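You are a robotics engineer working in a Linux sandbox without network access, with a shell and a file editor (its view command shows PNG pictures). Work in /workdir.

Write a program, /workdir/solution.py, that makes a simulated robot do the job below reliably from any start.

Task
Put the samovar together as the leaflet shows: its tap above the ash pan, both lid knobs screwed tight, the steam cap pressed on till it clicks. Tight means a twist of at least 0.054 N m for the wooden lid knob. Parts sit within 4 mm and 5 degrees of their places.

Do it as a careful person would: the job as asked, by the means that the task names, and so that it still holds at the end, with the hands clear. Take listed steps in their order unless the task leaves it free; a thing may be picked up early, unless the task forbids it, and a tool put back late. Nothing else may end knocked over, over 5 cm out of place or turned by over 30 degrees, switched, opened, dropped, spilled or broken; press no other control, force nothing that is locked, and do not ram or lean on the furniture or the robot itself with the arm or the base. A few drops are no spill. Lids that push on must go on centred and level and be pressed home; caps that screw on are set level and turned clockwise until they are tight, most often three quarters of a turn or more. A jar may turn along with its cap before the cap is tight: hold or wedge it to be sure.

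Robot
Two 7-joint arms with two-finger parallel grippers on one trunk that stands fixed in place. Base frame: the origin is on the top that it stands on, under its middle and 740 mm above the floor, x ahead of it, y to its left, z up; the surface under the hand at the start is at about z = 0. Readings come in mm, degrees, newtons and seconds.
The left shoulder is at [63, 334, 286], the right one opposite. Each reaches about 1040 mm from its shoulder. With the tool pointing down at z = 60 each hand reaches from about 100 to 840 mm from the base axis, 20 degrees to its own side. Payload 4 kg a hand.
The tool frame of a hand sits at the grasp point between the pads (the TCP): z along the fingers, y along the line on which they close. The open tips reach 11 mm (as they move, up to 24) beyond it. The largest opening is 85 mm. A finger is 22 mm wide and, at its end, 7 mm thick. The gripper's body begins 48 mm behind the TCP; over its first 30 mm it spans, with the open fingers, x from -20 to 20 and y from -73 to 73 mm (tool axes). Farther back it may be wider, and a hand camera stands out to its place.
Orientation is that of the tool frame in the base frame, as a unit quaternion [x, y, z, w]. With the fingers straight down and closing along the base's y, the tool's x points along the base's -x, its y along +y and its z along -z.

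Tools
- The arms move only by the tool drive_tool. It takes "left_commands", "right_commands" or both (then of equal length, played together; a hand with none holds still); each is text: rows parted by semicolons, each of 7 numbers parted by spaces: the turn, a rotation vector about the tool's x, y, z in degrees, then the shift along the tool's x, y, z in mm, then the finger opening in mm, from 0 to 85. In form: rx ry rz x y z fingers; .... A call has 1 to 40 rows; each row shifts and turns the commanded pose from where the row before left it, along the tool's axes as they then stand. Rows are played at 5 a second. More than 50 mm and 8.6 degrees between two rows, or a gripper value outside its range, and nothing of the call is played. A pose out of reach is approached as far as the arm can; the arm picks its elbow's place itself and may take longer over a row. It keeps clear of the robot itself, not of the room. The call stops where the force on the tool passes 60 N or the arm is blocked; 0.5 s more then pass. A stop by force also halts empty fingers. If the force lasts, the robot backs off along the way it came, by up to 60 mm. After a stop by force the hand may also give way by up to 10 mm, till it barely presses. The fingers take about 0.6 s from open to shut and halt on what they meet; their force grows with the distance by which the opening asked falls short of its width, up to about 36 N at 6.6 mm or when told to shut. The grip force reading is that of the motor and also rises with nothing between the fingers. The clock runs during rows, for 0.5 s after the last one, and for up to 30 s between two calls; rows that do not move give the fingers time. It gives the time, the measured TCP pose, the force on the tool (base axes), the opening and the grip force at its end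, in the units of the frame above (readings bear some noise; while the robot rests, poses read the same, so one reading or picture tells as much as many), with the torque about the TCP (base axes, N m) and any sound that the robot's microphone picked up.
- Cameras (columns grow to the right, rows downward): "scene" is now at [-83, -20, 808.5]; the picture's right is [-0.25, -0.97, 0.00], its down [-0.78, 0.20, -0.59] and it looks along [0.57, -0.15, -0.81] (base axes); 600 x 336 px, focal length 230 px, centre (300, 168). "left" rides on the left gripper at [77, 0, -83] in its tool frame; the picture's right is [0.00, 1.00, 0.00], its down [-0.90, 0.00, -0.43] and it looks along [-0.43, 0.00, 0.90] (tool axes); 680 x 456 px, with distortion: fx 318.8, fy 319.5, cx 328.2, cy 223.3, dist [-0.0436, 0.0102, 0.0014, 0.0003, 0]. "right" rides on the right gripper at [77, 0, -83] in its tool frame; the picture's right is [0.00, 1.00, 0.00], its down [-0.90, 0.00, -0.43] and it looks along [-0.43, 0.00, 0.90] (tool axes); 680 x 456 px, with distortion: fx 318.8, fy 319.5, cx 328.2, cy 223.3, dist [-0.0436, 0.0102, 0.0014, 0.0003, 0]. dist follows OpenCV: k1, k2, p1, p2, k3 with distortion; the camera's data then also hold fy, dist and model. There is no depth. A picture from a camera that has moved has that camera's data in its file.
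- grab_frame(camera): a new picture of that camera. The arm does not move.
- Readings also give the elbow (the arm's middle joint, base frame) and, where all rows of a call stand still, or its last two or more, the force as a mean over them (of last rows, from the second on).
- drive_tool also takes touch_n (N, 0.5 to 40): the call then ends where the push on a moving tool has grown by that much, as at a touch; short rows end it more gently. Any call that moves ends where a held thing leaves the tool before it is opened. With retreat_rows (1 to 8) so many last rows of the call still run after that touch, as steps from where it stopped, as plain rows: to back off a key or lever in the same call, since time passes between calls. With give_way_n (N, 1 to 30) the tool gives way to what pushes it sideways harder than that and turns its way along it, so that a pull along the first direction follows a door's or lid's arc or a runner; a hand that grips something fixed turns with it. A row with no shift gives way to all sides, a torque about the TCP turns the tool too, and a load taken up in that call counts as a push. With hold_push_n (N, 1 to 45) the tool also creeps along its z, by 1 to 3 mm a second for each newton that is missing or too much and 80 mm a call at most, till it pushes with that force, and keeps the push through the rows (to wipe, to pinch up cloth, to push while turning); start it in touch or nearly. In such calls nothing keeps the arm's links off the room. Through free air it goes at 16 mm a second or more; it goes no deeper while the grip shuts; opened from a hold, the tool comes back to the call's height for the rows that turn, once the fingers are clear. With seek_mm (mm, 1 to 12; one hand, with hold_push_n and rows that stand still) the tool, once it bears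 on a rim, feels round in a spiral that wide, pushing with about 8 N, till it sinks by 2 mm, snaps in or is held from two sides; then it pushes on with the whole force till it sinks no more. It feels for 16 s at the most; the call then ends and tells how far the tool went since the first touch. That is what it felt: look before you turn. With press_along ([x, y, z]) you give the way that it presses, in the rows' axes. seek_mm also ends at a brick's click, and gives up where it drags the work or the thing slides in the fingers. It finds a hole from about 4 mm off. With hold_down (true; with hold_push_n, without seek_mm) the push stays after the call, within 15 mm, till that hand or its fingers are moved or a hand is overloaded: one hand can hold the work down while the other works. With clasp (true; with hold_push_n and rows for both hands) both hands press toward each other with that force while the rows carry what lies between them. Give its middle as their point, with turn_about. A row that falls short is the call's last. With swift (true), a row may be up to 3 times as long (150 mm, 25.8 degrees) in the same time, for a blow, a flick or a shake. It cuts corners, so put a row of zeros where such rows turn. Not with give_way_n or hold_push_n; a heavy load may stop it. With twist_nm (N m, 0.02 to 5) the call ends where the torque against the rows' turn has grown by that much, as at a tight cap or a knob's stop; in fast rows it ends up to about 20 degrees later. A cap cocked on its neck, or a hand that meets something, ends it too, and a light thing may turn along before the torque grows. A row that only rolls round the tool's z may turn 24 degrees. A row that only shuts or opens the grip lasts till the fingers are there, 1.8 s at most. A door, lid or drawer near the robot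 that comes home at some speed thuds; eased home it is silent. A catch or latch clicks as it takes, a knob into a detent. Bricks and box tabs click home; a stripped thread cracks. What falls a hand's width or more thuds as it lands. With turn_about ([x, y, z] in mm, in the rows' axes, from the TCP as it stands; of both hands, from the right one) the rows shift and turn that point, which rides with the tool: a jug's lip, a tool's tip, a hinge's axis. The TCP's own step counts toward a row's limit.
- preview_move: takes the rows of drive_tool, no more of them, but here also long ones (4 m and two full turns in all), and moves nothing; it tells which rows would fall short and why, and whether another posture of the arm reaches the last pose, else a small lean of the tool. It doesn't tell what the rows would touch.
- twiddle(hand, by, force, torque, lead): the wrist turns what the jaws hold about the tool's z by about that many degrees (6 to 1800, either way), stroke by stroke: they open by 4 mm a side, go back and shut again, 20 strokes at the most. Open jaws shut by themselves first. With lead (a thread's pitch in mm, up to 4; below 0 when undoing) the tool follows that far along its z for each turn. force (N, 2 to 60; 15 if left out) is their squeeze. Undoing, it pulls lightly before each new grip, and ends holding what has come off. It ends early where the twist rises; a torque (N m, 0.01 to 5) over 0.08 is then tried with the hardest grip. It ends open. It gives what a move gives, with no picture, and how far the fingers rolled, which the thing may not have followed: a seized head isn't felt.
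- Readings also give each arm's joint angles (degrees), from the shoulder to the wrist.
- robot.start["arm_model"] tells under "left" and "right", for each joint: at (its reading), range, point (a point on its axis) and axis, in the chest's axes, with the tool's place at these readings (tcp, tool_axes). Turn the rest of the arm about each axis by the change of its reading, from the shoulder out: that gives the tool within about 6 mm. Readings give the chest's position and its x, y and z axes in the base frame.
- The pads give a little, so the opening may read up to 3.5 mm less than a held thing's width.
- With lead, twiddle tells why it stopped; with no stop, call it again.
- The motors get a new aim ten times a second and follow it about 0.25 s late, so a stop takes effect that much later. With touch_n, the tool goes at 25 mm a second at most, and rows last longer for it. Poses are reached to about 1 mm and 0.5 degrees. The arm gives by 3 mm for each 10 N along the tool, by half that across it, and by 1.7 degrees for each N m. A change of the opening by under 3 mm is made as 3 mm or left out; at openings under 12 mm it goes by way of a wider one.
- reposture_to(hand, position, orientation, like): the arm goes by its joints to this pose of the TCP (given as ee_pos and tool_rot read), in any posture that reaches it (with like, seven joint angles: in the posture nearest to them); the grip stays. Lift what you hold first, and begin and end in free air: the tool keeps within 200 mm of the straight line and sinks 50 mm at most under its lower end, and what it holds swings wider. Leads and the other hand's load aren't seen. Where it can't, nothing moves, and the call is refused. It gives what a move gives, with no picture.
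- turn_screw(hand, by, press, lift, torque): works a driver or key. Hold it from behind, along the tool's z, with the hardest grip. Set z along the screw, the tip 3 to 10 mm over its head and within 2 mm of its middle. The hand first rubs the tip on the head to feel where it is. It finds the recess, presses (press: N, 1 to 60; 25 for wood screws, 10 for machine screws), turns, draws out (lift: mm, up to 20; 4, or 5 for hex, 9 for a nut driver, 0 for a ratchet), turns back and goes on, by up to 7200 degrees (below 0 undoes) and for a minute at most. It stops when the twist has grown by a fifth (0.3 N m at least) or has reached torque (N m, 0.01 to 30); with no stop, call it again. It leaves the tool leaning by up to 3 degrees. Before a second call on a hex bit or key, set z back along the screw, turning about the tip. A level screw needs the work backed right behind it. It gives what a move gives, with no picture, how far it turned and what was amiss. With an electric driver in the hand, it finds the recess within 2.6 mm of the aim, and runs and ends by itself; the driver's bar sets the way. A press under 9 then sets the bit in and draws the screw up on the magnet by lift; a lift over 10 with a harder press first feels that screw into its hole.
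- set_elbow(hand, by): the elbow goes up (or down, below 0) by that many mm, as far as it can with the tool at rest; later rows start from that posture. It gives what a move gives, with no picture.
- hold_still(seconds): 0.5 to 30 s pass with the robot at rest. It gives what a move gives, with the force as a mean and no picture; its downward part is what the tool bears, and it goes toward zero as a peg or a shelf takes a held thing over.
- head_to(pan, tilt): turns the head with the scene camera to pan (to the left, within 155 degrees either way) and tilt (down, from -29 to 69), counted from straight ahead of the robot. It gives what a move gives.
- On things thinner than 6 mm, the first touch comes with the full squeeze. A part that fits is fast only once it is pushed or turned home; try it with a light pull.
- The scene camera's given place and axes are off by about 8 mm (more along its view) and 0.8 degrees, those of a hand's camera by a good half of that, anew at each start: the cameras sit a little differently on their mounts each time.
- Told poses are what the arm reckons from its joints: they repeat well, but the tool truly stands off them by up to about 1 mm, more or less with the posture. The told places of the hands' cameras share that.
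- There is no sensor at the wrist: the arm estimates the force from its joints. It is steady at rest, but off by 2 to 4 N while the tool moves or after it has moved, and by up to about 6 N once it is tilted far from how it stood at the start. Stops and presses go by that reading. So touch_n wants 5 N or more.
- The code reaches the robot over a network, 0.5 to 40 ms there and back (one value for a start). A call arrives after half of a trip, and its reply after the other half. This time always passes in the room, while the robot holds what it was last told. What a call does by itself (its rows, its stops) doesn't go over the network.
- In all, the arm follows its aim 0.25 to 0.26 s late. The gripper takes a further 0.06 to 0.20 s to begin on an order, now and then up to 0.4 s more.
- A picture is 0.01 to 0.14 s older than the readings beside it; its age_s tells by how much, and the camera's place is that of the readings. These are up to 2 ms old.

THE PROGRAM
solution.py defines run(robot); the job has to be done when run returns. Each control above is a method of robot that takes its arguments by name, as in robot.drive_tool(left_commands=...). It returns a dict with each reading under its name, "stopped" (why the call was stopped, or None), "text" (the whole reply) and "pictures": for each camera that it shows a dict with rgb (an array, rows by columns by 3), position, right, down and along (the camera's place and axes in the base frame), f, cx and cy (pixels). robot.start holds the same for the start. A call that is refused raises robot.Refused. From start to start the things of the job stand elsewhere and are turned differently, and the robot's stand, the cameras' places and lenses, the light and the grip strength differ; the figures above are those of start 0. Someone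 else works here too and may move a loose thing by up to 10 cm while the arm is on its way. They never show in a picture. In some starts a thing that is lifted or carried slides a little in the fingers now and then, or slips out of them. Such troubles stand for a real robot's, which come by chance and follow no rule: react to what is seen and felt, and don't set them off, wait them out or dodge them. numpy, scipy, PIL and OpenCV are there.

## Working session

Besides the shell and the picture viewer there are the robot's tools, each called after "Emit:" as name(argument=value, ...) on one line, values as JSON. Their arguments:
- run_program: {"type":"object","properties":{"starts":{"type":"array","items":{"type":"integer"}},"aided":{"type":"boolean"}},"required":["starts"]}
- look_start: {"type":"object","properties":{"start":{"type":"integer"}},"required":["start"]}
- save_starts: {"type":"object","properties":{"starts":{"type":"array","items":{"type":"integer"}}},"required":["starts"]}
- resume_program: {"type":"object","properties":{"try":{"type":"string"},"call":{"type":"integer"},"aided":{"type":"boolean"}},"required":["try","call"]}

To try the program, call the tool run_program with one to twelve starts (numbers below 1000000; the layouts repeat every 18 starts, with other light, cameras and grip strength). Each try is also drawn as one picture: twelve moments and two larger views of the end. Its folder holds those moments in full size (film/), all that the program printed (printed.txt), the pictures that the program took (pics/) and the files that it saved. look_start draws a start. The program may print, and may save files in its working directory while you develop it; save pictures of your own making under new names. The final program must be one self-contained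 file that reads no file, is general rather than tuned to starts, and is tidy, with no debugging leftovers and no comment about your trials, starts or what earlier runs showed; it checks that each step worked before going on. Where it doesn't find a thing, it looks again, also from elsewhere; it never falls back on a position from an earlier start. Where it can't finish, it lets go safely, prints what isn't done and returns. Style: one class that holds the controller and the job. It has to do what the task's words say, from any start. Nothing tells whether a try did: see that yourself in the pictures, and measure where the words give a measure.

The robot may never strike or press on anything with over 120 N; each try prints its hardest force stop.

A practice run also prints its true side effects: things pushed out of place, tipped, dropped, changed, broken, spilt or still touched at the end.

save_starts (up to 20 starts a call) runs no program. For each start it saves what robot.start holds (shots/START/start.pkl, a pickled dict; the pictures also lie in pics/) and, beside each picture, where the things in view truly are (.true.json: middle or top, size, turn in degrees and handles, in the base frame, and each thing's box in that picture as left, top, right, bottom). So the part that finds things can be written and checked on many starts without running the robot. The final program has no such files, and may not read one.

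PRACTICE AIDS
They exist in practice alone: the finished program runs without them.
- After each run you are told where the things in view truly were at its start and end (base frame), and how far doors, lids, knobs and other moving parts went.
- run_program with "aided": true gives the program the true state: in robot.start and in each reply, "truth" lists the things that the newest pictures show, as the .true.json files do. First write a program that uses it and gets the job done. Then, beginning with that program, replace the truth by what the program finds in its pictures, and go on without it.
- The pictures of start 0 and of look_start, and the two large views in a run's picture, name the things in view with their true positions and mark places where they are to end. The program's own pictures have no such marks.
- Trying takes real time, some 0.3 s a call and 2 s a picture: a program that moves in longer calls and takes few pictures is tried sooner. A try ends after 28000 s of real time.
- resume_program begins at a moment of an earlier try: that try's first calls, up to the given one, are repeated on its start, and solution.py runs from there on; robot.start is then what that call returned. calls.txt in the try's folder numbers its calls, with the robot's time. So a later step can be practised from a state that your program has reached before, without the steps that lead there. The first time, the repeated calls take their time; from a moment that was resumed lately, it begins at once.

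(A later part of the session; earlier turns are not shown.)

```bash
cd /workdir && cat src/f_job.py | sed -n 1,470p
```

```text
# ---------------------------------------------------------------- the controller and the job

LARGEST_FIRST = ('boiler', 'lid', 'crown', 'foot', 'teapot', 'teapot lid', 'strainer', 'grate', 'flue pipe', 'ash pan',
                 'knob', 'steam cap', 'tap plug')
LANDMARKS = LARGEST_FIRST[:5]
CONVINCING = {**dict.fromkeys(LARGEST_FIRST, 0.44), 'lid': 0.5, 'ash pan': 0.52, 'teapot lid': 0.57, 'knob': 0.57,
              'steam cap': 0.56, 'tap plug': 0.38}
ANGULAR = {'foot': 3, 'tap plug': 6}
STATIONS = [('left', (500, 120)), ('right', (450, -450)), ('right', (540, -170)), ('right', (500, 80)),
            ('right', (220, -140)), ('left', (540, 330)), ('left', (280, 200)), ('right', (250, -560)),
            ('left', (350, 560))]
PECKS = [np.zeros(2)] + [radius * np.array([np.cos(angle), np.sin(angle)]) for radius, count in ((1.1, 5), (2.2, 7))
                         for angle in np.arange(count) * 4 * np.pi / count]
BERTH = np.array([0.15, 0.15, 1])
STROKE, KNOB_TORQUE = 90, 0.1
ALLOWED = 0.85
ATTEMPTS = 7


class Setback(Exception):
    """Something went wrong that another attempt may mend."""


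class DeadEnd(Exception):
    """The job cannot be finished."""


class SamovarAssembler:
    def __init__(self, robot):
        self.robot, self.state = robot, robot.start
        self.opening = dict.fromkeys(HANDS, 85.0)
        self.aim = {hand: self.tool(hand) for hand in HANDS}
        self.mounts = {hand: Record(change=np.zeros(6), known=False) for hand in HANDS}
        self.parts = {name: Record(name=name, kind=kind, body=body_of(kind), marks=marks_of(kind), pose=None, home=None,
                                   lost=True, seated=name == 'foot', joined=False, level=0.0, decoys=[], tried=[])
                      for name, kind in [('foot', 'foot')] + [(step.name, step.kind) for step in STEPS]}
        for step in STEPS:
            self.parts[step.name].level = self.parts[step.base].level + step.seat[2]
        self.foot = self.parts['foot']
        self.undone = [step.name for step in STEPS]
        self.leaflet = np.zeros((0, 3))
        self.overview = []
        self.held = None
        self.started = self.front_known = self.snapped = False

    # ------------------------------------------------------------ moving

    def tool(self, hand):
        pose = frame(self.state[hand + '_ee_pos'])
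        pose[:3, :3] = Rotation.from_quat(self.state[hand + '_tool_rot']).as_matrix()
        return pose

    def drive(self, hand, steps, **options):
        """Play steps, each a pose relative to the one before; tells whether the call was stopped."""
        rows = [' '.join('%.3f' % v for v in [*turn_of(s), *s[:3, 3], self.opening[hand]]) for s in steps]
        self.state = self.robot.drive_tool(**{hand + '_commands': ';'.join(rows)}, **options)
        aims = list(accumulate([self.aim[hand], *steps], np.matmul))
        tool, stopped = self.tool(hand), self.state['stopped']
        if stopped and "row's line" in stopped:
            line = unit((aims[-1] - aims[0])[:3, 3])
            nearest = min(aims, key=partial(distance, tool))
            self.aim[hand] = moved(nearest, line * ((tool - nearest)[:3, 3] @ line))
        else:
            self.aim[hand] = tool if stopped or distance(aims[-1], tool) > 3 else aims[-1]
        for sound in re.findall(r'\b(snap|click|pop)\b', ' '.join(re.findall(r'heard:(.*)', self.state['text']))):
            self.snapped = sound != 'pop'
        return stopped

    def glide(self, hand, goal, pace=25.0, **options):
        """Move straight to a pose nearby, by so many mm a row; tells whether the call was stopped."""
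        change = inverse(self.aim[hand]) @ goal
        shift, turn = change[:3, 3], turn_of(change)
        count = int(np.clip(np.ceil(max(np.linalg.norm(shift) / pace, np.linalg.norm(turn) / 8.4) - 0.01), 0, 39))
        poses = [frame(shift * share, turn * share) for share in np.linspace(0, 1, count + 1)]
        return self.drive(hand, [inverse(a) @ b for a, b in zip(poses, poses[1:])] + [np.eye(4)], **options)

    def jaws(self, hand, opening):
        self.opening[hand] = opening
        self.drive(hand, [np.eye(4)])
        return self.state[hand + '_width']

    def roll(self, hand, angle):
        """Turn the last joint by an angle."""
        count = min(int(abs(angle) // 8.4) + 1, 39)
        if self.drive(hand, [frame(turn=UP * angle * SENSE[hand][6] / count)] * count + [np.eye(4)]):
            raise Setback('the wrist was stopped')

    def known(self, *ignored):
        """The separate parts whose places are known, but for the one in hand."""
        return [part for part in self.parts.values() if not part.lost and not part.joined
                and not any(part is other for other in (*ignored, self.held and self.held.part))]

    def obstacles(self, *ignored):
        """A search tree of points on the things around, and on the robot's posts."""
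        posts = [lathe([(0, 0), (radius, 0), (radius, height), (0, height)], (x, y, 0)).rows[::12, :3] for
                 x, y, radius, height in ((0, 0, 45, 130), (-110, 0, 30, 800), (60, 330, 55, 220), (60, -330, 55, 220))]
        return cKDTree(np.vstack([self.leaflet, *posts, *[carry(p.pose, p.body.skin) for p in self.known(*ignored)]]))

    def hand_points(self, hand, pose):
        """Points on the hand and on its load."""
        points = hand_body(round(self.state[hand + '_width'])).rough
        if self.held and self.held.hand == hand:
            points = np.vstack([points, carry(self.held.pose, self.held.part.body.rough)])
        return carry(pose, points)

    def room_at(self, hand, angles, obstacles):
        """How much room the arm, its hand and their load have at these angles, up to 40 mm."""
        pose, links = arm_at(hand, angles)
        points = self.hand_points(hand, pose)
        return min(40, points[:, 2].min() - 8, obstacles.query(points, distance_upper_bound=40)[0].min(),
                   obstacles.query(links[4:], distance_upper_bound=105)[0].min() - 65)

    def first_free(self, hand, poses, room):
        """The first of the poses that is within reach and leaves that much room, or None."""
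        obstacles = self.obstacles()
        for pose in poses:
            angles, margin = joint_angles(hand, pose)
            if margin > 4 and self.room_at(hand, angles, obstacles) >= room:
                return pose
        return None

    def travel(self, hand, goal):
        """Go to a pose by the joints, by way of higher postures where things are in the way.

        A load is carried above all that stands within a hand's width of its way, since things may have been moved.
        """
        here, (there, margin) = np.array(self.state[hand + '_joint angles']), joint_angles(hand, goal)
        if margin < 1:
            raise Setback('a pose is out of reach')
        obstacles = self.obstacles()
        ample = min(28, 0.7 * self.room_at(hand, here, obstacles), 0.7 * self.room_at(hand, there, obstacles))
        ups, downs = higher_postures(hand, here), higher_postures(hand, there)
        heights = sorted(product(range(len(ups)), range(len(downs))), key=sum)

        @lru_cache(maxsize=None)
        def is_clear(a, b, needed):
            return all(self.room_at(hand, angles, obstacles) >= needed for angles in postures_between(a, b))

        if self.held and self.held.hand == hand:
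            widened = cKDTree(np.vstack([carry(p.pose, p.body.rough) for p in self.known()] + [9e3 * UP]) * BERTH)
            heights.sort(key=lambda pair: any(
                widened.query(self.hand_points(hand, arm_at(hand, angles)[0]) * BERTH, distance_upper_bound=15)[0].min()
                < 15 for angles in postures_between(ups[pair[0]], downs[pair[1]])[::4]))
        ways = [[*ups[:up + 1:max(up * direct, 1)], *between, *downs[down::-max(down * direct, 1)]]
                for up, down in heights for direct in (1, 0) for between in wrist_first_or_last(ups[up], downs[down])]
        way = next((way for needed in (ample, min(ample, 8)) for way in ways
                    if all(is_clear(a, b, needed) for a, b in zip(way, way[1:]))), None)
        if way is None:
            raise Setback('there is no clear way')
        for before, angles in zip(way, way[1:]):
            if before[:6] == angles[:6]:
                self.roll(hand, angles[6] - before[6])
            else:
                self.reposture(hand, goal if angles is way[-1] else arm_at(hand, angles)[0], angles)
            self.feel_load()
        self.glide(hand, goal)

    def reposture(self, hand, pose, angles):
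        self.state = self.robot.reposture_to(hand=hand, position=pose[:3, 3].tolist(), like=list(angles),
                                             orientation=Rotation.from_matrix(pose[:3, :3]).as_quat().tolist())
        self.aim[hand] = self.tool(hand) if self.state['stopped'] else pose
        if self.state['stopped']:
            self.feel_load()
            raise Setback('the arm was stopped')

    def park(self, hand):
        goal = pointing_down((300, 540 * np.sign(SHOULDER[hand][1]), 380), 180)
        if distance(self.tool(hand), goal) > 20:
            self.travel(hand, goal)

    def rise_to(self, height):
        for hand in HANDS:
            if self.aim[hand][2, 3] < height - 5:
                self.glide(hand, raised(self.aim[hand], height - self.aim[hand][2, 3]))

    def make_way_for(self, hand):
        self.park(HANDS[hand == HANDS[0]])

    # ------------------------------------------------------------ seeing

    def look(self, hand):
        change, tool = self.mounts[hand].change, self.tool(hand)
        picture = {**self.robot.grab_frame(camera=hand)['pictures'][hand], 'position': carry(tool, CAMERA)}
        view = make_view(picture, frame(change[:3], change[3:]))
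        view.hand, view.tool = hand, tool
        view.screens = [(hand_body(round(self.state[hand + '_width'])), tool)]
        view.free = free_pixels(view)
        if self.held and self.held.hand == hand:
            self.see_load(view)
            view.screens.append((self.held.part.body, self.held.part.pose))
        return view

    def look_all_round(self, hand, spot):
        """Four views from high over a spot, with the wrist turned on between them."""
        self.make_way_for(hand)
        rolls = np.array([-135, -45, 45, 135]) * (1 if self.state[hand + '_joint angles'][6] < 0 else -1)
        inward = unit(SHOULDER[hand][:2] - spot)
        choices = (joint_angles(hand, pointing_down((*(spot + inward * nearer), height), 180))
                   for nearer in range(0, 600, 40) for height in (max(335, self.stack_top() + 65), 335))
        obstacles = self.obstacles()
        angles = next((angles for angles, margin in choices if margin > 8 and
                       all(self.room_at(hand, [*angles[:6], roll], obstacles) >= 35 for roll in rolls)), None)
        if angles is None:
            return []
        self.opening[hand] = 85
        self.travel(hand, arm_at(hand, [*angles[:6], rolls[0]])[0])
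        views = [self.look(hand)]
        for turn in np.diff(rolls):
            self.roll(hand, turn)
            views.append(self.look(hand))
        return views

    def look_at(self, hand, point, away, sides, lean):
        """Slanting views of a point, from at least so far away and from about these bearings."""
        views = []
        for side in sides:
            choices = product((0, 20, -20, 40, -40), (0, 40, 95), (lean, lean + 10, lean - 15))
            pose = self.first_free(hand, (looking_at(point, away + more, side + 180 + turn, slant)
                                          for turn, more, slant in choices), 30)
            if pose is not None:
                self.travel(hand, pose)
                views.append(self.look(hand))
        return views

    def look_from(self, hand, part, sides, lean):
        """Slanting views of a part from close by."""
        top = carry(part.pose, part.body.rough)[:, 2].max()
        point = np.r_[part.pose[:2, 3], max(top - 25, (top + part.pose[2, 3]) / 2)]
        return self.look_at(hand, point, 175 + 0.4 * np.ptp(part.body.rough[:, 0]), sides, lean)

    def scenery(self, *ignored):
        return [(part.body, part.pose) for part in self.known(*ignored)]

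    def measure(self, part, views, leeway, reach):
        """Fit a part's pose to the views, within a reach of where it is thought to be and however it may be turned."""
        others, spans = self.scenery(part), dict(x=(reach, 1.5), y=(reach, 1.5))
        pose = likeliest(views, part.body, part.pose, spans, others)
        if part.marks:
            pose = likeliest(views, part.marks, pose, dict(yaw=(40, 1)), [*others, (part.body, pose)])
        found = fit([track(part.body, pose, leeway)], views, others, FINE)
        if part.kind in ANGULAR:
            pose = likeliest(views, part.body, part.pose, dict(spans, yaw=(42, ANGULAR[part.kind])), others)
            spun = fit([track(part.body, pose, leeway)], views, others, FINE)
            found = spun if spun.score > found.score + 0.1 * part.seated else found
        found.sure = found.score > 0.8 * CONVINCING[part.kind]
        return found

    def place(self, part, pose):
        """Note a part's new pose, and move what sits on it along."""
        for step in STEPS:
            rider = self.parts[step.name]
            if step.base == part.name and rider.seated:
                self.place(rider, pose @ inverse(part.pose) @ rider.pose)
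        part.pose = pose

    def note_seated(self, part, pose):
        self.place(part, upright((*pose[:2, 3], part.level), yaw_of(pose)))

    def calibrate(self, hand, views):
        """Find how the camera sits on the hand, from views of the larger parts from several sides."""
        mount, views = self.mounts[hand], [view for view in views if view.hand == hand]
        parts = [part for part in self.known() if part.kind in LANDMARKS]
        if not views:
            return
        things = ([(part.body, part.pose) for part in parts]
                  or [(body_of(kind), rough_place(views, kind)) for kind in ('lid', 'crown')])
        tracks = [track(body, pose, STANDING * (0.4 if parts else 1.5)) for body, pose in things]
        fit(tracks, views, scales=(() if mount.known else (18, 8, 4)) + FINE, mount=mount)
        mount.known = max(thing.score for thing in tracks) > 0.5
        if not mount.known:
            mount.change = np.zeros(6)
            for view in views:
                view.pose = view.told

    def search(self, parts, views):
        """Look for these parts all over the table; once the work has begun, they may lie anywhere and anyhow."""
        for part in parts:
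            part.lost = True
        views = [view for view in views if self.mounts[view.hand].known]
        if not views:
            return
        area = area_under(views)
        level = lru_cache(maxsize=20)(partial(level_edges, views, area))
        for part in sorted(parts, key=lambda part: LARGEST_FIRST.index(part.kind)):
            others, fits = self.scenery(), []
            taken = cKDTree(np.vstack([carry(pose, body.skin)[:, :2] for body, pose in others] + [(9e3, 9e3)]))
            floors = [part.level] if part.seated else [BOARD, 0] if self.started else [BOARD]
            for rest, floor in product(rests_of(part.kind) if self.started else [STANDS], floors):
                points = carry(resting(part.kind, rest), part.body.rough)
                clear = (spot for spot, match in peaks(*outline_map(level, part.kind, floor, rest), area, floor, 25)
                         if match > 0.1 and np.mean(taken.query(carry(spot, points)[:, :2])[0] < 3) < 0.2
                         and misses_at(part, spot) < 2)
                for spot in islice(clear, 4):
                    near = [view for view in views if np.linalg.norm((view.pose - spot)[:2, 3]) < 330]
                    fits.append(settle(near, part.kind, rest, spot, others))
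            best = max(fits, key=lambda found: found.score * min(found.seen, 50), default=None)
            if best and best.score > CONVINCING[part.kind] and best.seen > 40:
                part.pose, part.lost = best.pose, False

    def examine(self, part):
        """Look at a part that was found again from close by, to tell just how it rests."""
        spot = middle_of(part)
        hand, others, fits = self.nearest_hand(spot), self.scenery(part), []
        side = bearing(spot, SHOULDER[hand])
        self.make_way_for(hand)
        views = self.look_from(hand, part, (side - 65, side + 65), -15)
        for rest, floor in product(rests_of(part.kind), (BOARD, 0)):
            lying = resting(part.kind, rest)
            for yaw in range(0, 360, 30) if part.kind in FALLEN and rest.tilt < 180 else [yaw_of(part.pose)]:
                base, spans = upright((*spot, floor), yaw), dict(x=(6, 2), y=(6, 2), yaw=(15, 7.5))
                base = likeliest(views, part.body, base @ lying, spans, others, base) @ inverse(lying)
                fits.append(settle(views, part.kind, rest, base, others))
        level = max(fits, key=lambda found: found.score)
        askew = fit([track(part.body, level.pose, ASKEW, frame(carry(level.pose, part.body.rough.mean(0))))],
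                    views, others, (3, 3, 2, 2, 1.5, 1.5, 1, 1, 0.8))
        best = askew if askew.score > 1.08 * level.score else level
        if best.score > 0.8 * CONVINCING[part.kind]:
            part.pose = best.pose
        elif views:
            part.decoys.append(spot)
            part.lost = True
        return best

    def tour(self, stations):
        """Look from one station after another, and tell after each what has been seen so far."""
        self.overview = []
        for hand, spot in stations:
            self.overview += self.look_all_round(hand, np.array(spot))
            yield self.overview

    def survey(self):
        """Find the parts, how the cameras sit on the hands, and where the leaflet stands."""
        self.rise_to(335)
        for views in islice(self.tour(STATIONS), 3, None):
            for kinds in (LANDMARKS, LARGEST_FIRST):
                for hand in HANDS:
                    self.calibrate(hand, views)
                self.search([part for part in self.parts.values() if part.kind in kinds], views)
            if not len(self.leaflet):
                self.leaflet = leaflet_face([view for view in views if self.mounts[view.hand].known])
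            if not any(part.lost for part in self.parts.values()):
                break
        if not any(mount.known for mount in self.mounts.values()):
            raise DeadEnd('the kit cannot be found')
        self.started = True

    def find_again(self, part):
        """Search for a part that is not where it was, from over that place first."""
        stations = [*STATIONS[1:], STATIONS[0]]
        if part.pose is not None:
            spot = part.pose[:2, 3]
            hand = self.nearest_hand(spot)
            stations[:0] = [(hand, spot + nearer * unit(SHOULDER[hand][:2] - spot)) for nearer in (0, 130)]
        for views in self.tour(stations):
            for _ in range(3):
                self.search([part], views[-16:])
                if part.lost:
                    break
                if not part.seated:
                    self.examine(part)
                if not part.lost:
                    return
        raise DeadEnd('the %s cannot be found' % part.name)

    def find_samovar_again(self):
        """Find the samovar after it was moved, by the topmost of its larger parts."""
        stack = [part for part in self.parts.values() if part.seated]
        anchor = [part for part in stack if part.kind in LANDMARKS][-1]
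        before = anchor.pose
        self.rise_to(self.stack_top() + 65)
        for part in stack:
            part.lost = True
        self.find_again(anchor)
        for part in stack:
            part.lost = False
        self.front_known = len(stack) > 1
        if self.front_known:
            shift, anchor.pose = (anchor.pose - before)[:3, 3], before
            self.place(self.foot, moved(self.foot.pose, shift))
            self.review()

    def review(self):
        """Measure anew, from two sides, where the samovar stands and how its parts face."""
        boiler, spot = self.parts['boiler'], self.foot.pose[:2, 3]
        hand, front = self.nearest_hand(spot), yaw_of(self.foot.pose) - 90
        self.make_way_for(hand)
        views = self.look_at(hand, np.r_[spot, 120 if boiler.seated else 50], 280, (front - 55, front + 55), -18)
        if boiler.seated:
            found = self.measure(boiler, views, LOOSELY_SEATED, 30)
            self.place(self.foot, moved(self.foot.pose, (found.pose - boiler.pose)[:3, 3] * [1, 1, 0] * found.sure))
        for part in self.stack():
            if part.kind in ('foot', 'boiler', 'tap plug', 'lid'):
                found = self.measure(part, views, ON_ITS_LEVEL, 6 if part is self.foot else 3)
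                if found.sure:
                    self.note_seated(part, found.pose)
                elif part is self.foot:
                    self.lose(part, 'the samovar has been moved')

    def lose(self, part, reason):
        """Give up a part's place; if it is built in, that goes for the whole samovar."""
        (self.foot if part.seated else part).lost = True
        raise Setback(reason)

    def miss(self, part):
        """Lose a part that is not at its place, and distrust what looks like it there."""
        if not part.seated:
            part.decoys.append(middle_of(part))
        self.lose(part, 'it is not where it was')

    def nearest_hand(self, spot):
        hands = [hand for hand in HANDS if self.mounts[hand].known]
        return min(hands, key=lambda hand: np.linalg.norm(SHOULDER[hand][:2] - spot))

    def sides_of_foot(self):
        return [turned_by(self.foot.pose, turn) for turn in range(0, 360, 90)]

    def find_front(self):
        """Turn the foot's frame so that its front is the wall with the recess for the ash pan."""
        hand = self.nearest_hand(self.foot.pose[:2, 3])
        self.make_way_for(hand)

        def contrast(side, views):
            values = [value for view in views if (value := recess_contrast(view, side)) is not None]
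            return np.median(values) if values else 0.1 - 0.02 * side[0, 1]

        seen = []
        for side in sorted(self.sides_of_foot(), key=lambda side: -contrast(side, self.overview)):
            self.foot.pose = side
            views = self.look_from(hand, self.foot, [yaw_of(side) - 90], -28)
            found = self.measure(self.foot, views, ON_ITS_LEVEL, 4.5)
            if views and not found.sure:
                self.lose(self.foot, 'the foot has been moved')
            seen.append((contrast(found.pose, views), found.pose))
            if seen[-1][0] > 0.22:
                break
        self.foot.pose, self.front_known = max(seen, key=lambda pair: pair[0])[1], True

    # ------------------------------------------------------------ choosing grips

    def stack(self):
        return [part for part in self.known() if part.seated]

    def stack_top(self):
        return max(part.level + part.body.rows[:, 2].max() for part in self.parts.values() if part.seated)

    def goal_of(self, step):
        base = self.parts[step.base].pose
        return upright(carry(upright(base[:3, 3], yaw_of(base)), step.seat), yaw_of(self.foot.pose))

    def option(self, hand, pose, opening, obstacles, lead, floor):
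        """How awkward it is to reach the pose from a lead away (infinite if it can't be), and the wrist's angle."""
        if carry(pose, finger_tips(opening))[:, 2].min() < floor + 0.5:
            return np.inf, 0
        (angles, margin), (higher, higher_margin) = joint_angles(hand, pose), joint_angles(hand, moved(pose, lead))
        margin = min(margin, higher_margin)
        if margin < 4 or np.abs(angles - higher).max() > 60:
            return np.inf, 0
        skin = hand_body(round(opening)).skin[::3]
        points = carry(pose, skin)
        room = min(15, points[skin[:, 2] < -40, 2].min() - floor - 4,
                   obstacles.query(arm_at(hand, angles)[1][4:])[0].min() - 75,
                   *[obstacles.query(points + shift, distance_upper_bound=15)[0].min()
                     for shift in (0, 20 * UP, 40 * UP, lead)])
        return (np.inf if room < 2.5 else 40 / room + 40 / min(margin, 25)), angles[6]

    def plan(self, step, start, goal, lead):
        """The hand, the grip and the turns of start and goal with which a part is best moved; None if there is none."""
        part, best = self.parts[step.name], Record(cost=np.inf)
```

```bash
cd /workdir && cat src/f_job.py | sed -n 470,924p
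```

```text
        part, best = self.parts[step.name], Record(cost=np.inf)
        obstacles, floors = self.obstacles(part), [floor_under(step.kind, pose) for pose in (start, goal)]
        wrist_range = 120 if step.kind == 'knob' and goal[2, 3] > 100 else 180
        for grip, hand in product(sorted(step.grips, key=lambda grip: grip.cost), HANDS):
            basic = grip.cost + 4 * (self.tool(hand)[1, 3] * np.sign(SHOULDER[hand][1]) > 500)
            if basic + 8.5 >= best.cost or not self.mounts[hand].known:
                continue
            picks = []
            for turn in step.alike:
                pose = turned_by(start, turn) @ grip.pose
                cost, wrist = self.option(hand, pose, grip.opening, obstacles, UP * hover_height(step, grip), floors[0])
                repeats = sum(np.abs((pose - tried) / [0.1, 0.1, 0.1, 8]).max() < 1 for tried in part.tried)
                picks.append((turn, cost + 3 * repeats, wrist))
            drops = [(spin, *self.option(hand, turned_by(goal, spin) @ grip.pose, grip.release, obstacles, lead,
                                         floors[1]))
                     for spin in step.spins if min(pick[1] for pick in picks) < np.inf]
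            for (turn, taking, first), (spin, placing, second) in product(picks, drops):
                rolling = abs(first - self.state[hand + '_joint angles'][6]) + abs(second - first) + abs(second) / 2
                cost = basic + taking + placing + rolling / 150
                if cost < best.cost and abs(second) < wrist_range:
                    best = Record(cost=cost, step=step, hand=hand, grip=grip, turn=turn, spin=spin)
        return best if best.cost < np.inf else None

    def way_of(self, step):
        return self.goal_of(step)[:3, :3] @ step.way

    def lead_of(self, step):
        """From a part's seat to where it hovers clear of the samovar."""
        back = self.way_of(step) * (step.depth + 5) * (step.way[2] == 0)
        return UP * (self.stack_top() + 22 - self.parts[step.name].level) - back

    # ------------------------------------------------------------ taking

    def take(self, plan):
        """Go over the part, make sure of its place, and grip it."""
        part, step, hand, grip = self.parts[plan.step.name], plan.step, plan.hand, plan.grip
        part.pose, above = turned_by(part.pose, plan.turn), hover_height(step, grip)
        self.make_way_for(hand)
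        self.opening[hand] = grip.opening
        part.tried.append(part.pose @ grip.pose)
        self.travel(hand, raised(part.pose @ grip.pose, above))
        found = self.measure(part, [self.look(hand)], ON_ITS_LEVEL, 12)
        if not found.sure:
            self.miss(part)
        change = inverse(part.pose) @ found.pose
        self.place(part, found.pose)
        if np.linalg.norm(change[:3, 3]) > 6 or abs(yaw_of(change)) > 15:
            raise Setback('it stands a little differently than was thought')
        self.glide(hand, raised(part.pose @ grip.pose, above - 15), 6)
        if self.glide(hand, part.pose @ grip.pose, 5, touch_n=8):
            raise Setback('the fingers met something')
        width = self.jaws(hand, 0)
        view = self.look(hand)
        found = fit([track(part.body, part.pose, [1, 2, 0.2, 1, 0.3, 3], view.tool)], [view], self.scenery(part), FINE)
        if abs(width - grip.width) > 2.5 or found.score < 0.2:
            self.jaws(hand, grip.opening)
            if width < grip.width - 5:
                self.miss(part)
            raise Setback('the grip is not as it should be')
        in_hand = inverse(view.tool) @ found.pose
        self.held = Record(part=part, step=step, hand=hand, grip=grip, width=width, seen=True,
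                           pose=grip.bias @ in_hand, shown=in_hand)
        shown = self.follow_load(view, (-3, 3), 0)
        self.held.shown, self.held.score = inverse(view.tool) @ shown.pose, shown.score
        if carry(found.pose, part.body.rough)[:, 2].min() < BOARD + 6:
            part.home = found.pose

    def feel_load(self):
        held = self.held
        if held and self.state[held.hand + '_width'] < min(held.width - 2, held.width / 2):
            self.let_go()
            self.lose(held.part, 'it slipped out of the fingers')

    def follow_load(self, view, slides, swing):
        """Fit the load to a view where it was and where it may have slid or swung to, and keep the likelier fit."""
        held, others = self.held, self.scenery()
        body, before, pinch = held.part.body, view.tool @ held.shown, view.tool @ held.grip.pinch
        spans = dict(z=(np.ptp(slides) / 2, 1), pitch=(swing, 1.5))
        start = likeliest([view], body, moved(before, pinch[:3, 2] * np.mean(slides)), spans, others, pinch)
        stayed, slid = (fit([track(body, pose, SLIDING, pinch)], [view], others, FINE) for pose in (before, start))
        return slid if (slid.score - stayed.score - 0.03) * min(slid.seen, stayed.seen) > 2 else stayed

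    def see_load(self, view):
        """Keep up with a part that has slid or swung in the fingers."""
        self.feel_load()
        held = self.held
        found = self.follow_load(view, (-8, held.step.slack), 27)
        shown = inverse(view.tool) @ found.pose
        change = shown @ inverse(held.shown)
        at_pinch = inverse(held.grip.pinch) @ change @ held.grip.pinch
        if found.score > 0.72 * held.score and (np.linalg.norm(at_pinch[:3, 3]) > 1.5 or tilt_of(at_pinch) > 2.2):
            held.pose, held.shown = change @ held.pose, shown
        held.part.pose, held.seen = view.tool @ held.pose, found.score > 0.5 * held.score
        return found

    def lift(self):
        """Raise the load, drawing it out of its recess first if it is in one."""
        hand, step = self.held.hand, self.held.step
        way, left = self.way_of(step), distance(self.tool(hand) @ self.held.pose, self.goal_of(step))
        if way[2] == 0 and left < step.depth:
            self.glide(hand, moved(self.aim[hand], -way * (step.depth + 5 - left)), 4)
        self.glide(hand, raised(self.aim[hand], hover_height(step, self.held.grip)), 8)
        self.feel_load()

    # ------------------------------------------------------------ placing

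    def seat_of(self, step, spin):
        """The part's pose when it has been set on its base."""
        return raised(turned_by(self.goal_of(step), spin), step.proud)

    def bring(self, step, spin):
        """Carry the load to just before its seat, making sure of its base from two sides on the way."""
        held, hand, base = self.held, self.held.hand, self.parts[step.base]
        over_seat = moved(turned_by(self.goal_of(step), spin), self.lead_of(step))
        hover = over_seat @ inverse(held.pose)
        across = unit(hover[:3, 1] * [1, 1, 0])
        off_centre = held.pose[1, 3] if abs(held.pose[1, 3]) > 30 else (self.tool(hand) - hover)[:3, 3] @ across
        across *= np.copysign(55 + 0.55 * np.ptp(held.part.body.rough[:, 0]), off_centre)
        aside = self.first_free(hand, (moved(hover, across * share + UP * more)
                                       for share in (1, 0.7, -1, -0.7) for more in (0, 40, 80)), 15)
        self.travel(hand, hover if aside is None else aside)
        views = [self.look(hand)]
        if self.glide(hand, over_seat @ inverse(held.pose), 20):
            raise Setback('the load met something')
        views.append(self.look(hand))
        found = self.measure(base, views, ON_ITS_LEVEL, 6)
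        if not found.sure:
            self.lose(base, 'the samovar has been moved')
        self.note_seated(base, found.pose)
        if tilt_of(held.part.pose) > 15 or not held.seen:
            raise Setback('it has turned in the fingers')
        back = UP * (step.way[2] == 0) - self.way_of(step) * (step.depth + 5 - step.proud)
        front = moved(self.seat_of(step, spin), back) @ inverse(held.pose)
        if self.aim[hand][2, 3] > front[2, 3] + 30:
            self.glide(hand, raised(front, 20), 10)
        if self.glide(hand, front, 5, touch_n=8):
            raise Setback('the load met something')

    def insert(self, step, spin):
        """Feel the load into its place and tell how much way is left; on a rim, try again where the rim pushed it."""
        held, hand, level = self.held, self.held.hand, step.way[2] == 0
        seat, way, depth, push = self.seat_of(step, spin), self.way_of(step), step.depth - step.proud, step.push
        sides = np.array([np.cross(way, UP), UP / 2] if level else np.eye(3)[:2])
        lag = ((self.aim[hand] - self.tool(hand)) @ held.pose)[:3, 3]
        lag -= way * (lag @ way)
        pecks, pushed = list(PECKS), np.zeros(2)
        while pecks:
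            self.look(hand)
            end = moved(seat, pecks.pop(0) @ sides + lag + 0.9 * UP * level) @ inverse(held.pose)
            self.glide(hand, moved(end, -way * (depth + 2.5)), 4)
            self.glide(hand, moved(end, way * (2 if level else 3 + 0.3 * push)), 2 if level else 1.5, touch_n=push)
            pushed += sides @ (((self.tool(hand) - self.aim[hand]) @ held.pose)[:3, 3] + lag)
            self.look(hand)
            short = (seat - held.part.pose)[:3, 3] @ way
            if short < -3.5:
                raise Setback('nothing bears it')
            if short < step.short and tilt_of(inverse(seat) @ held.part.pose) < 6:
                return short
            self.glide(hand, moved(self.aim[hand], -way * (depth + 5 - short)), 4)
            pecks.sort(key=lambda offset: round(np.linalg.norm(offset - 1.5 * pushed), 1))
        raise Setback('it does not go in')

    def let_go(self):
        held, self.held = self.held, None
        self.place(held.part, self.tool(held.hand) @ held.pose)
        self.jaws(held.hand, held.grip.release)

    def withdraw(self, hand):
        """Draw the open fingers off along their length, then rise clear of the things around."""
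        self.glide(hand, self.aim[hand] @ frame(-30 * UP), 8)
        near = [carry(part.pose, part.body.rough)[:, 2].max() for part in self.known()
                if np.linalg.norm((part.pose - self.aim[hand])[:2, 3]) < 110]
        self.glide(hand, raised(self.aim[hand], max(max(near, default=0) + 55 - self.aim[hand][2, 3], 15)), 15)

    def set_down(self, spot):
        """Put the load on a free spot; just so, unless it has swung too far in the fingers for that."""
        held, hand, pose = self.held, self.held.hand, spot
        height = hover_height(held.step, held.grip)
        if self.first_free(hand, [raised(pose, height) @ inverse(held.pose)], 5) is None:
            pose = spot @ held.grip.pose @ held.pose
            pose = raised(pose, floor_under(held.part.kind, spot) - carry(pose, held.part.body.rough)[:, 2].min())
        self.travel(hand, raised(pose, height) @ inverse(held.pose))
        self.look(hand)
        if not self.glide(hand, raised(pose, 9) @ inverse(held.pose), 4, touch_n=8):
            self.glide(hand, raised(pose, -5) @ inverse(held.pose), 1.5, touch_n=5)
        self.feel_load()
        self.let_go()
        held.part.pose = spot
        self.withdraw(hand)

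    # ------------------------------------------------------------ fastening

    def screw_tight(self, hand):
        """Turn the knob between the fingers clockwise, a stroke at a time, until it resists twice running."""
        middle, stops = self.aim[hand], 0
        for count in range(32):
            if self.glide(hand, turned_by(raised(middle, -0.2 * min(count, 16)), -STROKE / 2)):
                raise Setback('the fingers met something')
            self.state = self.robot.twiddle(hand=hand, by=STROKE, force=15, torque=KNOB_TORQUE, lead=1.0)
            self.aim[hand] = self.tool(hand)
            stops = stops + 1 if self.state['stopped'] else 0
            if stops == 2:
                self.glide(hand, raised(middle, -3))
                return
        raise Setback('it does not get tight')

    def press_home(self, hand, part):
        """Press the cap with the shut finger tips, ever harder, until it snaps on."""
        tips = part.pose[:3, 3] + UP * (np.ptp(part.body.rows[:, 2]) + finger_reach(0))
        pose = pointing_down(tips, heading_of(self.aim[hand]))
        self.glide(hand, self.aim[hand] @ frame(-25 * UP), 8)
        self.jaws(hand, 0)
        self.glide(hand, raised(pose, 9), 4)
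        for force in (16, 28, 40, 40):
            self.glide(hand, raised(pose, 2), 4)
            self.glide(hand, raised(pose, -19), 1, touch_n=force)
            if self.snapped:
                return
        raise Setback('it does not click')

    # ------------------------------------------------------------ the job

    def twist(self, step, pose):
        """How far a part is turned against the foot, as far as it can be turned and that shows."""
        if step.alike is ALL_ROUND or step.way[2] == 0:
            return 0
        return wrap(yaw_of(pose) - yaw_of(self.foot.pose), 360 / len(step.alike))

    def misfit(self, step, pose):
        """How far a part stands off its seat, as a share of what is allowed; a twist is mended on the spot."""
        off = inverse(self.goal_of(step)) @ pose
        return max(np.linalg.norm(off[:3, 3] / ((7, 7, 2.5) if step.proud else 4)), tilt_of(off) / 5)

    def inspect(self, step, views):
        """Find a part on or about its seat, from two more sides."""
        part = self.parts[step.name]
        hand = self.nearest_hand(part.pose[:2, 3])
        side = yaw_of(self.foot.pose) - 90
        self.make_way_for(hand)
        self.note_seated(part, part.pose)
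        views = views + self.look_from(hand, part, (side - 70, side + 70), -15)
        spans = dict(x=(12, 1.5), y=(12, 1.5), z=(9, 1.5))
        part.pose = likeliest(views, part.body, part.pose, spans, self.scenery(part))
        return self.measure(part, views, LOOSELY_SEATED, 1.5)

    def confirm(self, step, views):
        """Check that the part sits as it should; where that is in doubt, look at the whole samovar and then at it."""
        part = self.parts[step.name]
        part.pose = upright(self.goal_of(step)[:3, 3], yaw_of(part.pose))
        found = self.measure(part, views, SEATED, 1.5 + step.proud)
        if not found.sure or self.misfit(step, found.pose) > 0.6 or abs(self.twist(step, found.pose)) > 5:
            self.review()
            found = self.inspect(step, views)
        part.pose, part.seated = found.pose, found.sure and self.misfit(step, found.pose) < ALLOWED
        if not found.sure:
            self.lose(part, 'it is not on its seat')
        if not part.seated:
            raise Setback('it does not sit right')
        self.note_seated(part, found.pose)

    def join(self, step):
        """Count what is fastened to a part as pieces of it from now on."""
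        base, self.parts[step.name].joined = self.parts[step.base], True
        shapes = SHAPES[base.kind]() + [placed(shape.rows, shape.inside, frame(other.seat)) for other in STEPS
                                        if self.parts[other.name].joined for shape in SHAPES[other.kind]()]
        base.body, base.marks = solid(shapes), solid(shapes[1:])

    def free_spots(self, part):
        """Places on the boards that larger parts have left."""
        spots = [upright(other.home[:3, 3], yaw_of(part.pose) * (tilt_of(part.pose) < 45)) for other in self.stack()
                 if other.home is not None and np.ptp(other.body.rough[:, 0]) > 60]
        obstacles = self.obstacles(part)
        return [spot for spot in spots if obstacles.query(carry(spot, part.body.rough))[0].min() > 20]

    def move_to(self, spot, plan):
        self.take(plan)
        self.lift()
        self.set_down(turned_by(spot, plan.spin))

    def pass_on(self, step):
        """Move a part to a free spot from which one hand can bring it to its seat."""
        part, goal = self.parts[step.name], self.goal_of(step)
        for spot in self.free_spots(part):
            plan = self.plan(step, spot, goal, self.lead_of(step)) and self.plan(step, part.pose, spot, 55 * UP)
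            if plan:
                self.move_to(spot, plan)
                return self.plan(step, part.pose, goal, self.lead_of(step))
        return None

    def stand_up(self, step):
        """Stand a fallen part on a free spot; if no grip allows that, first lay it there so that one does."""
        part = self.parts[step.name]
        rest, spots, lead = rest_at(part.kind, part.pose), self.free_spots(part), 55 * UP
        for spot in spots:
            plan = self.plan(salvage(step, rest, ALL_ROUND), part.pose, raised(spot, 4), lead)
            if plan:
                return self.move_to(spot, plan)
        for then, spot in product([rest] if rest.tilt <= 100 else [FALLEN[part.kind][0], rest], spots):
            inward = bearing(spot[:2, 3], SHOULDER[self.nearest_hand(spot[:2, 3])])
            for turn in (0, 60, -60, 120, -120):
                lying = upright(spot[:3, 3], inward + turn) @ resting(part.kind, then)
                plan = self.plan(salvage(step, rest, (0,)), part.pose, raised(lying, 2), lead)
                onward = salvage(step, then, ALL_ROUND)
                if plan and (then.tilt > 100 or self.plan(onward, lying, raised(spot, 4), lead)):
                    self.move_to(lying, plan)
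                    self.examine(part)
                    return self.locate(step)
        raise DeadEnd('the %s has fallen where no hand can take it' % step.name)

    def assemble(self, step):
        """Bring a part to its seat, or go on from there if it is on it already, and fasten it.

        Gives a view of it afterwards, unless it had to drop the last of its way.
        """
        part, goal = self.parts[step.name], self.goal_of(step)
        plan = self.plan(step, part.pose, goal, self.lead_of(step)) or self.pass_on(step)
        if plan is None:
            raise DeadEnd('no hand can bring the %s to its place' % step.name)
        hand, short = plan.hand, 0
        if step.proud and np.linalg.norm((part.pose - goal)[:3, 3] / (11, 11, step.proud + 2.5)) < 1:
            grip = turned_by(upright(part.pose[:3, 3], yaw_of(goal)), plan.spin) @ plan.grip.pose
            self.make_way_for(hand)
            self.opening[hand] = plan.grip.release
            self.travel(hand, raised(grip, 60))
            self.glide(hand, grip, 5, touch_n=8)
        else:
            self.take(plan)
            self.lift()
            self.bring(step, plan.spin)
            self.snapped = False
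            short = self.insert(step, plan.spin)
            self.let_go()
        if step.kind == 'knob':
            self.screw_tight(hand)
        elif step.kind == 'steam cap':
            self.press_home(hand, part)
        self.withdraw(hand)
        return [self.look(hand)] if short < 3.3 else []

    def put_on(self, step):
        """Do a step of the leaflet, from wherever its part is, and check it; one that fell into place is only felt."""
        part, views = self.parts[step.name], []
        if not part.seated:
            self.locate(step)
            for _ in range(3):
                if rest_at(part.kind, part.pose) != STANDS:
                    self.stand_up(step)
            if step.proud or self.misfit(step, part.pose) > ALLOWED:
                views = self.assemble(step)
            else:
                self.turn_back(step)
            part.seated = True
        self.confirm(step, views)
        if step.proud:
            self.join(step)

    def is_crooked(self, step, limit=None):
        """Whether a seated part is turned by more than a limit, or else by more than can be told for its size."""
        part = self.parts[step.name]
        limit = limit or (2 if np.ptp(part.body.rough[:, 0]) > 100 else 3.5)
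        return part.seated and abs(self.twist(step, part.pose)) > limit

    def turn_back(self, step):
        """Turn a seated part on the spot until it faces as it should; tells whether a hand could get at it."""
        part = self.parts[step.name]
        goal = turned_by(part.pose, -self.twist(step, part.pose))
        plan = self.plan(varied(step, grips=step.turning, alike=(0,), spins=(0,)), part.pose, goal, 40 * UP)
        if plan is None:
            return False
        self.take(plan)
        axis, twist = inverse(self.aim[plan.hand]) @ part.pose, self.twist(step, part.pose)
        count = int(np.clip(abs(twist), 2, 39))
        try:
            self.drive(plan.hand, [turned_by(axis, -twist / count) @ inverse(axis)] * count + [np.eye(4)])
        finally:
            self.let_go()
        self.withdraw(plan.hand)
        return True

    def square_up(self):
        """Turn back whatever has been dragged round, from the bottom up, until a new look finds nothing more."""
        for _ in range(4):
            self.review()
            if not sum(self.turn_back(step) for step in STEPS if self.is_crooked(step)):
                return

    def recover(self):
        """After a setback: put a load back and get clear."""
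        self.feel_load()
        if self.held:
            self.lift()
            self.set_down(self.held.part.home)
        for hand in HANDS:
            if self.room_at(hand, self.state[hand + '_joint angles'], self.obstacles()) < 35:
                self.withdraw(hand)

    def locate(self, step):
        """Find the step's part if it is lost: on its seat if it was last near that, else anywhere."""
        part, goal = self.parts[step.name], self.goal_of(step)
        near = part.pose is not None and np.linalg.norm((part.pose - goal)[:2, 3]) < 30 + step.depth
        if part.lost and near and not misses_at(part, goal):
            part.pose = upright(goal[:3, 3], yaw_of(part.pose))
            found = self.inspect(step, [])
            part.pose, part.lost = found.pose, not found.sure
        if part.lost:
            self.find_again(part)

    def persist(self, name, action):
        """Try an action until it is done, each time knowing where the samovar stands."""
        for attempt in range(ATTEMPTS):
            try:
                if attempt:
                    self.recover()
                if self.foot.lost:
                    self.find_samovar_again()
                if not self.front_known:
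                    self.find_front()
                return action()
            except (Setback, self.robot.Refused) as setback:
                print('Setback with the %s: %s.' % (name, setback))
        self.recover()
        raise DeadEnd('too many setbacks with the %s' % name)

    def build(self):
        self.survey()
        for step in STEPS:
            self.persist(step.name, partial(self.put_on, step))
            self.undone.remove(step.name)
            if step.name in ('right knob', STEPS[-1].name) or self.is_crooked(step):
                with suppress(DeadEnd):
                    self.persist('alignment', self.square_up)

    def finish(self):
        """Leave nothing in the hands and take them out of the way."""
        if self.held:
            hand = self.held.hand
            self.glide(hand, raised(self.aim[hand], -(self.tool(hand) @ self.held.pose)[2, 3] - 5), 5, touch_n=6)
            self.let_go()
            self.withdraw(hand)
        for hand in HANDS:
            self.park(hand)

    def run(self):
        for stage in (self.build, self.finish):
            try:
                stage()
            except (DeadEnd, Setback, self.robot.Refused) as reason:
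                print('Stopped: %s.' % reason)
        faults = ['the %s is not on' % name for name in self.undone]
        faults += ['the %s is turned' % step.name for step in STEPS if self.is_crooked(step, 5)]
        print('Not done: %s.' % ', '.join(faults) if faults else 'The samovar is assembled.')


def run(robot):
    SamovarAssembler(robot).run()
```

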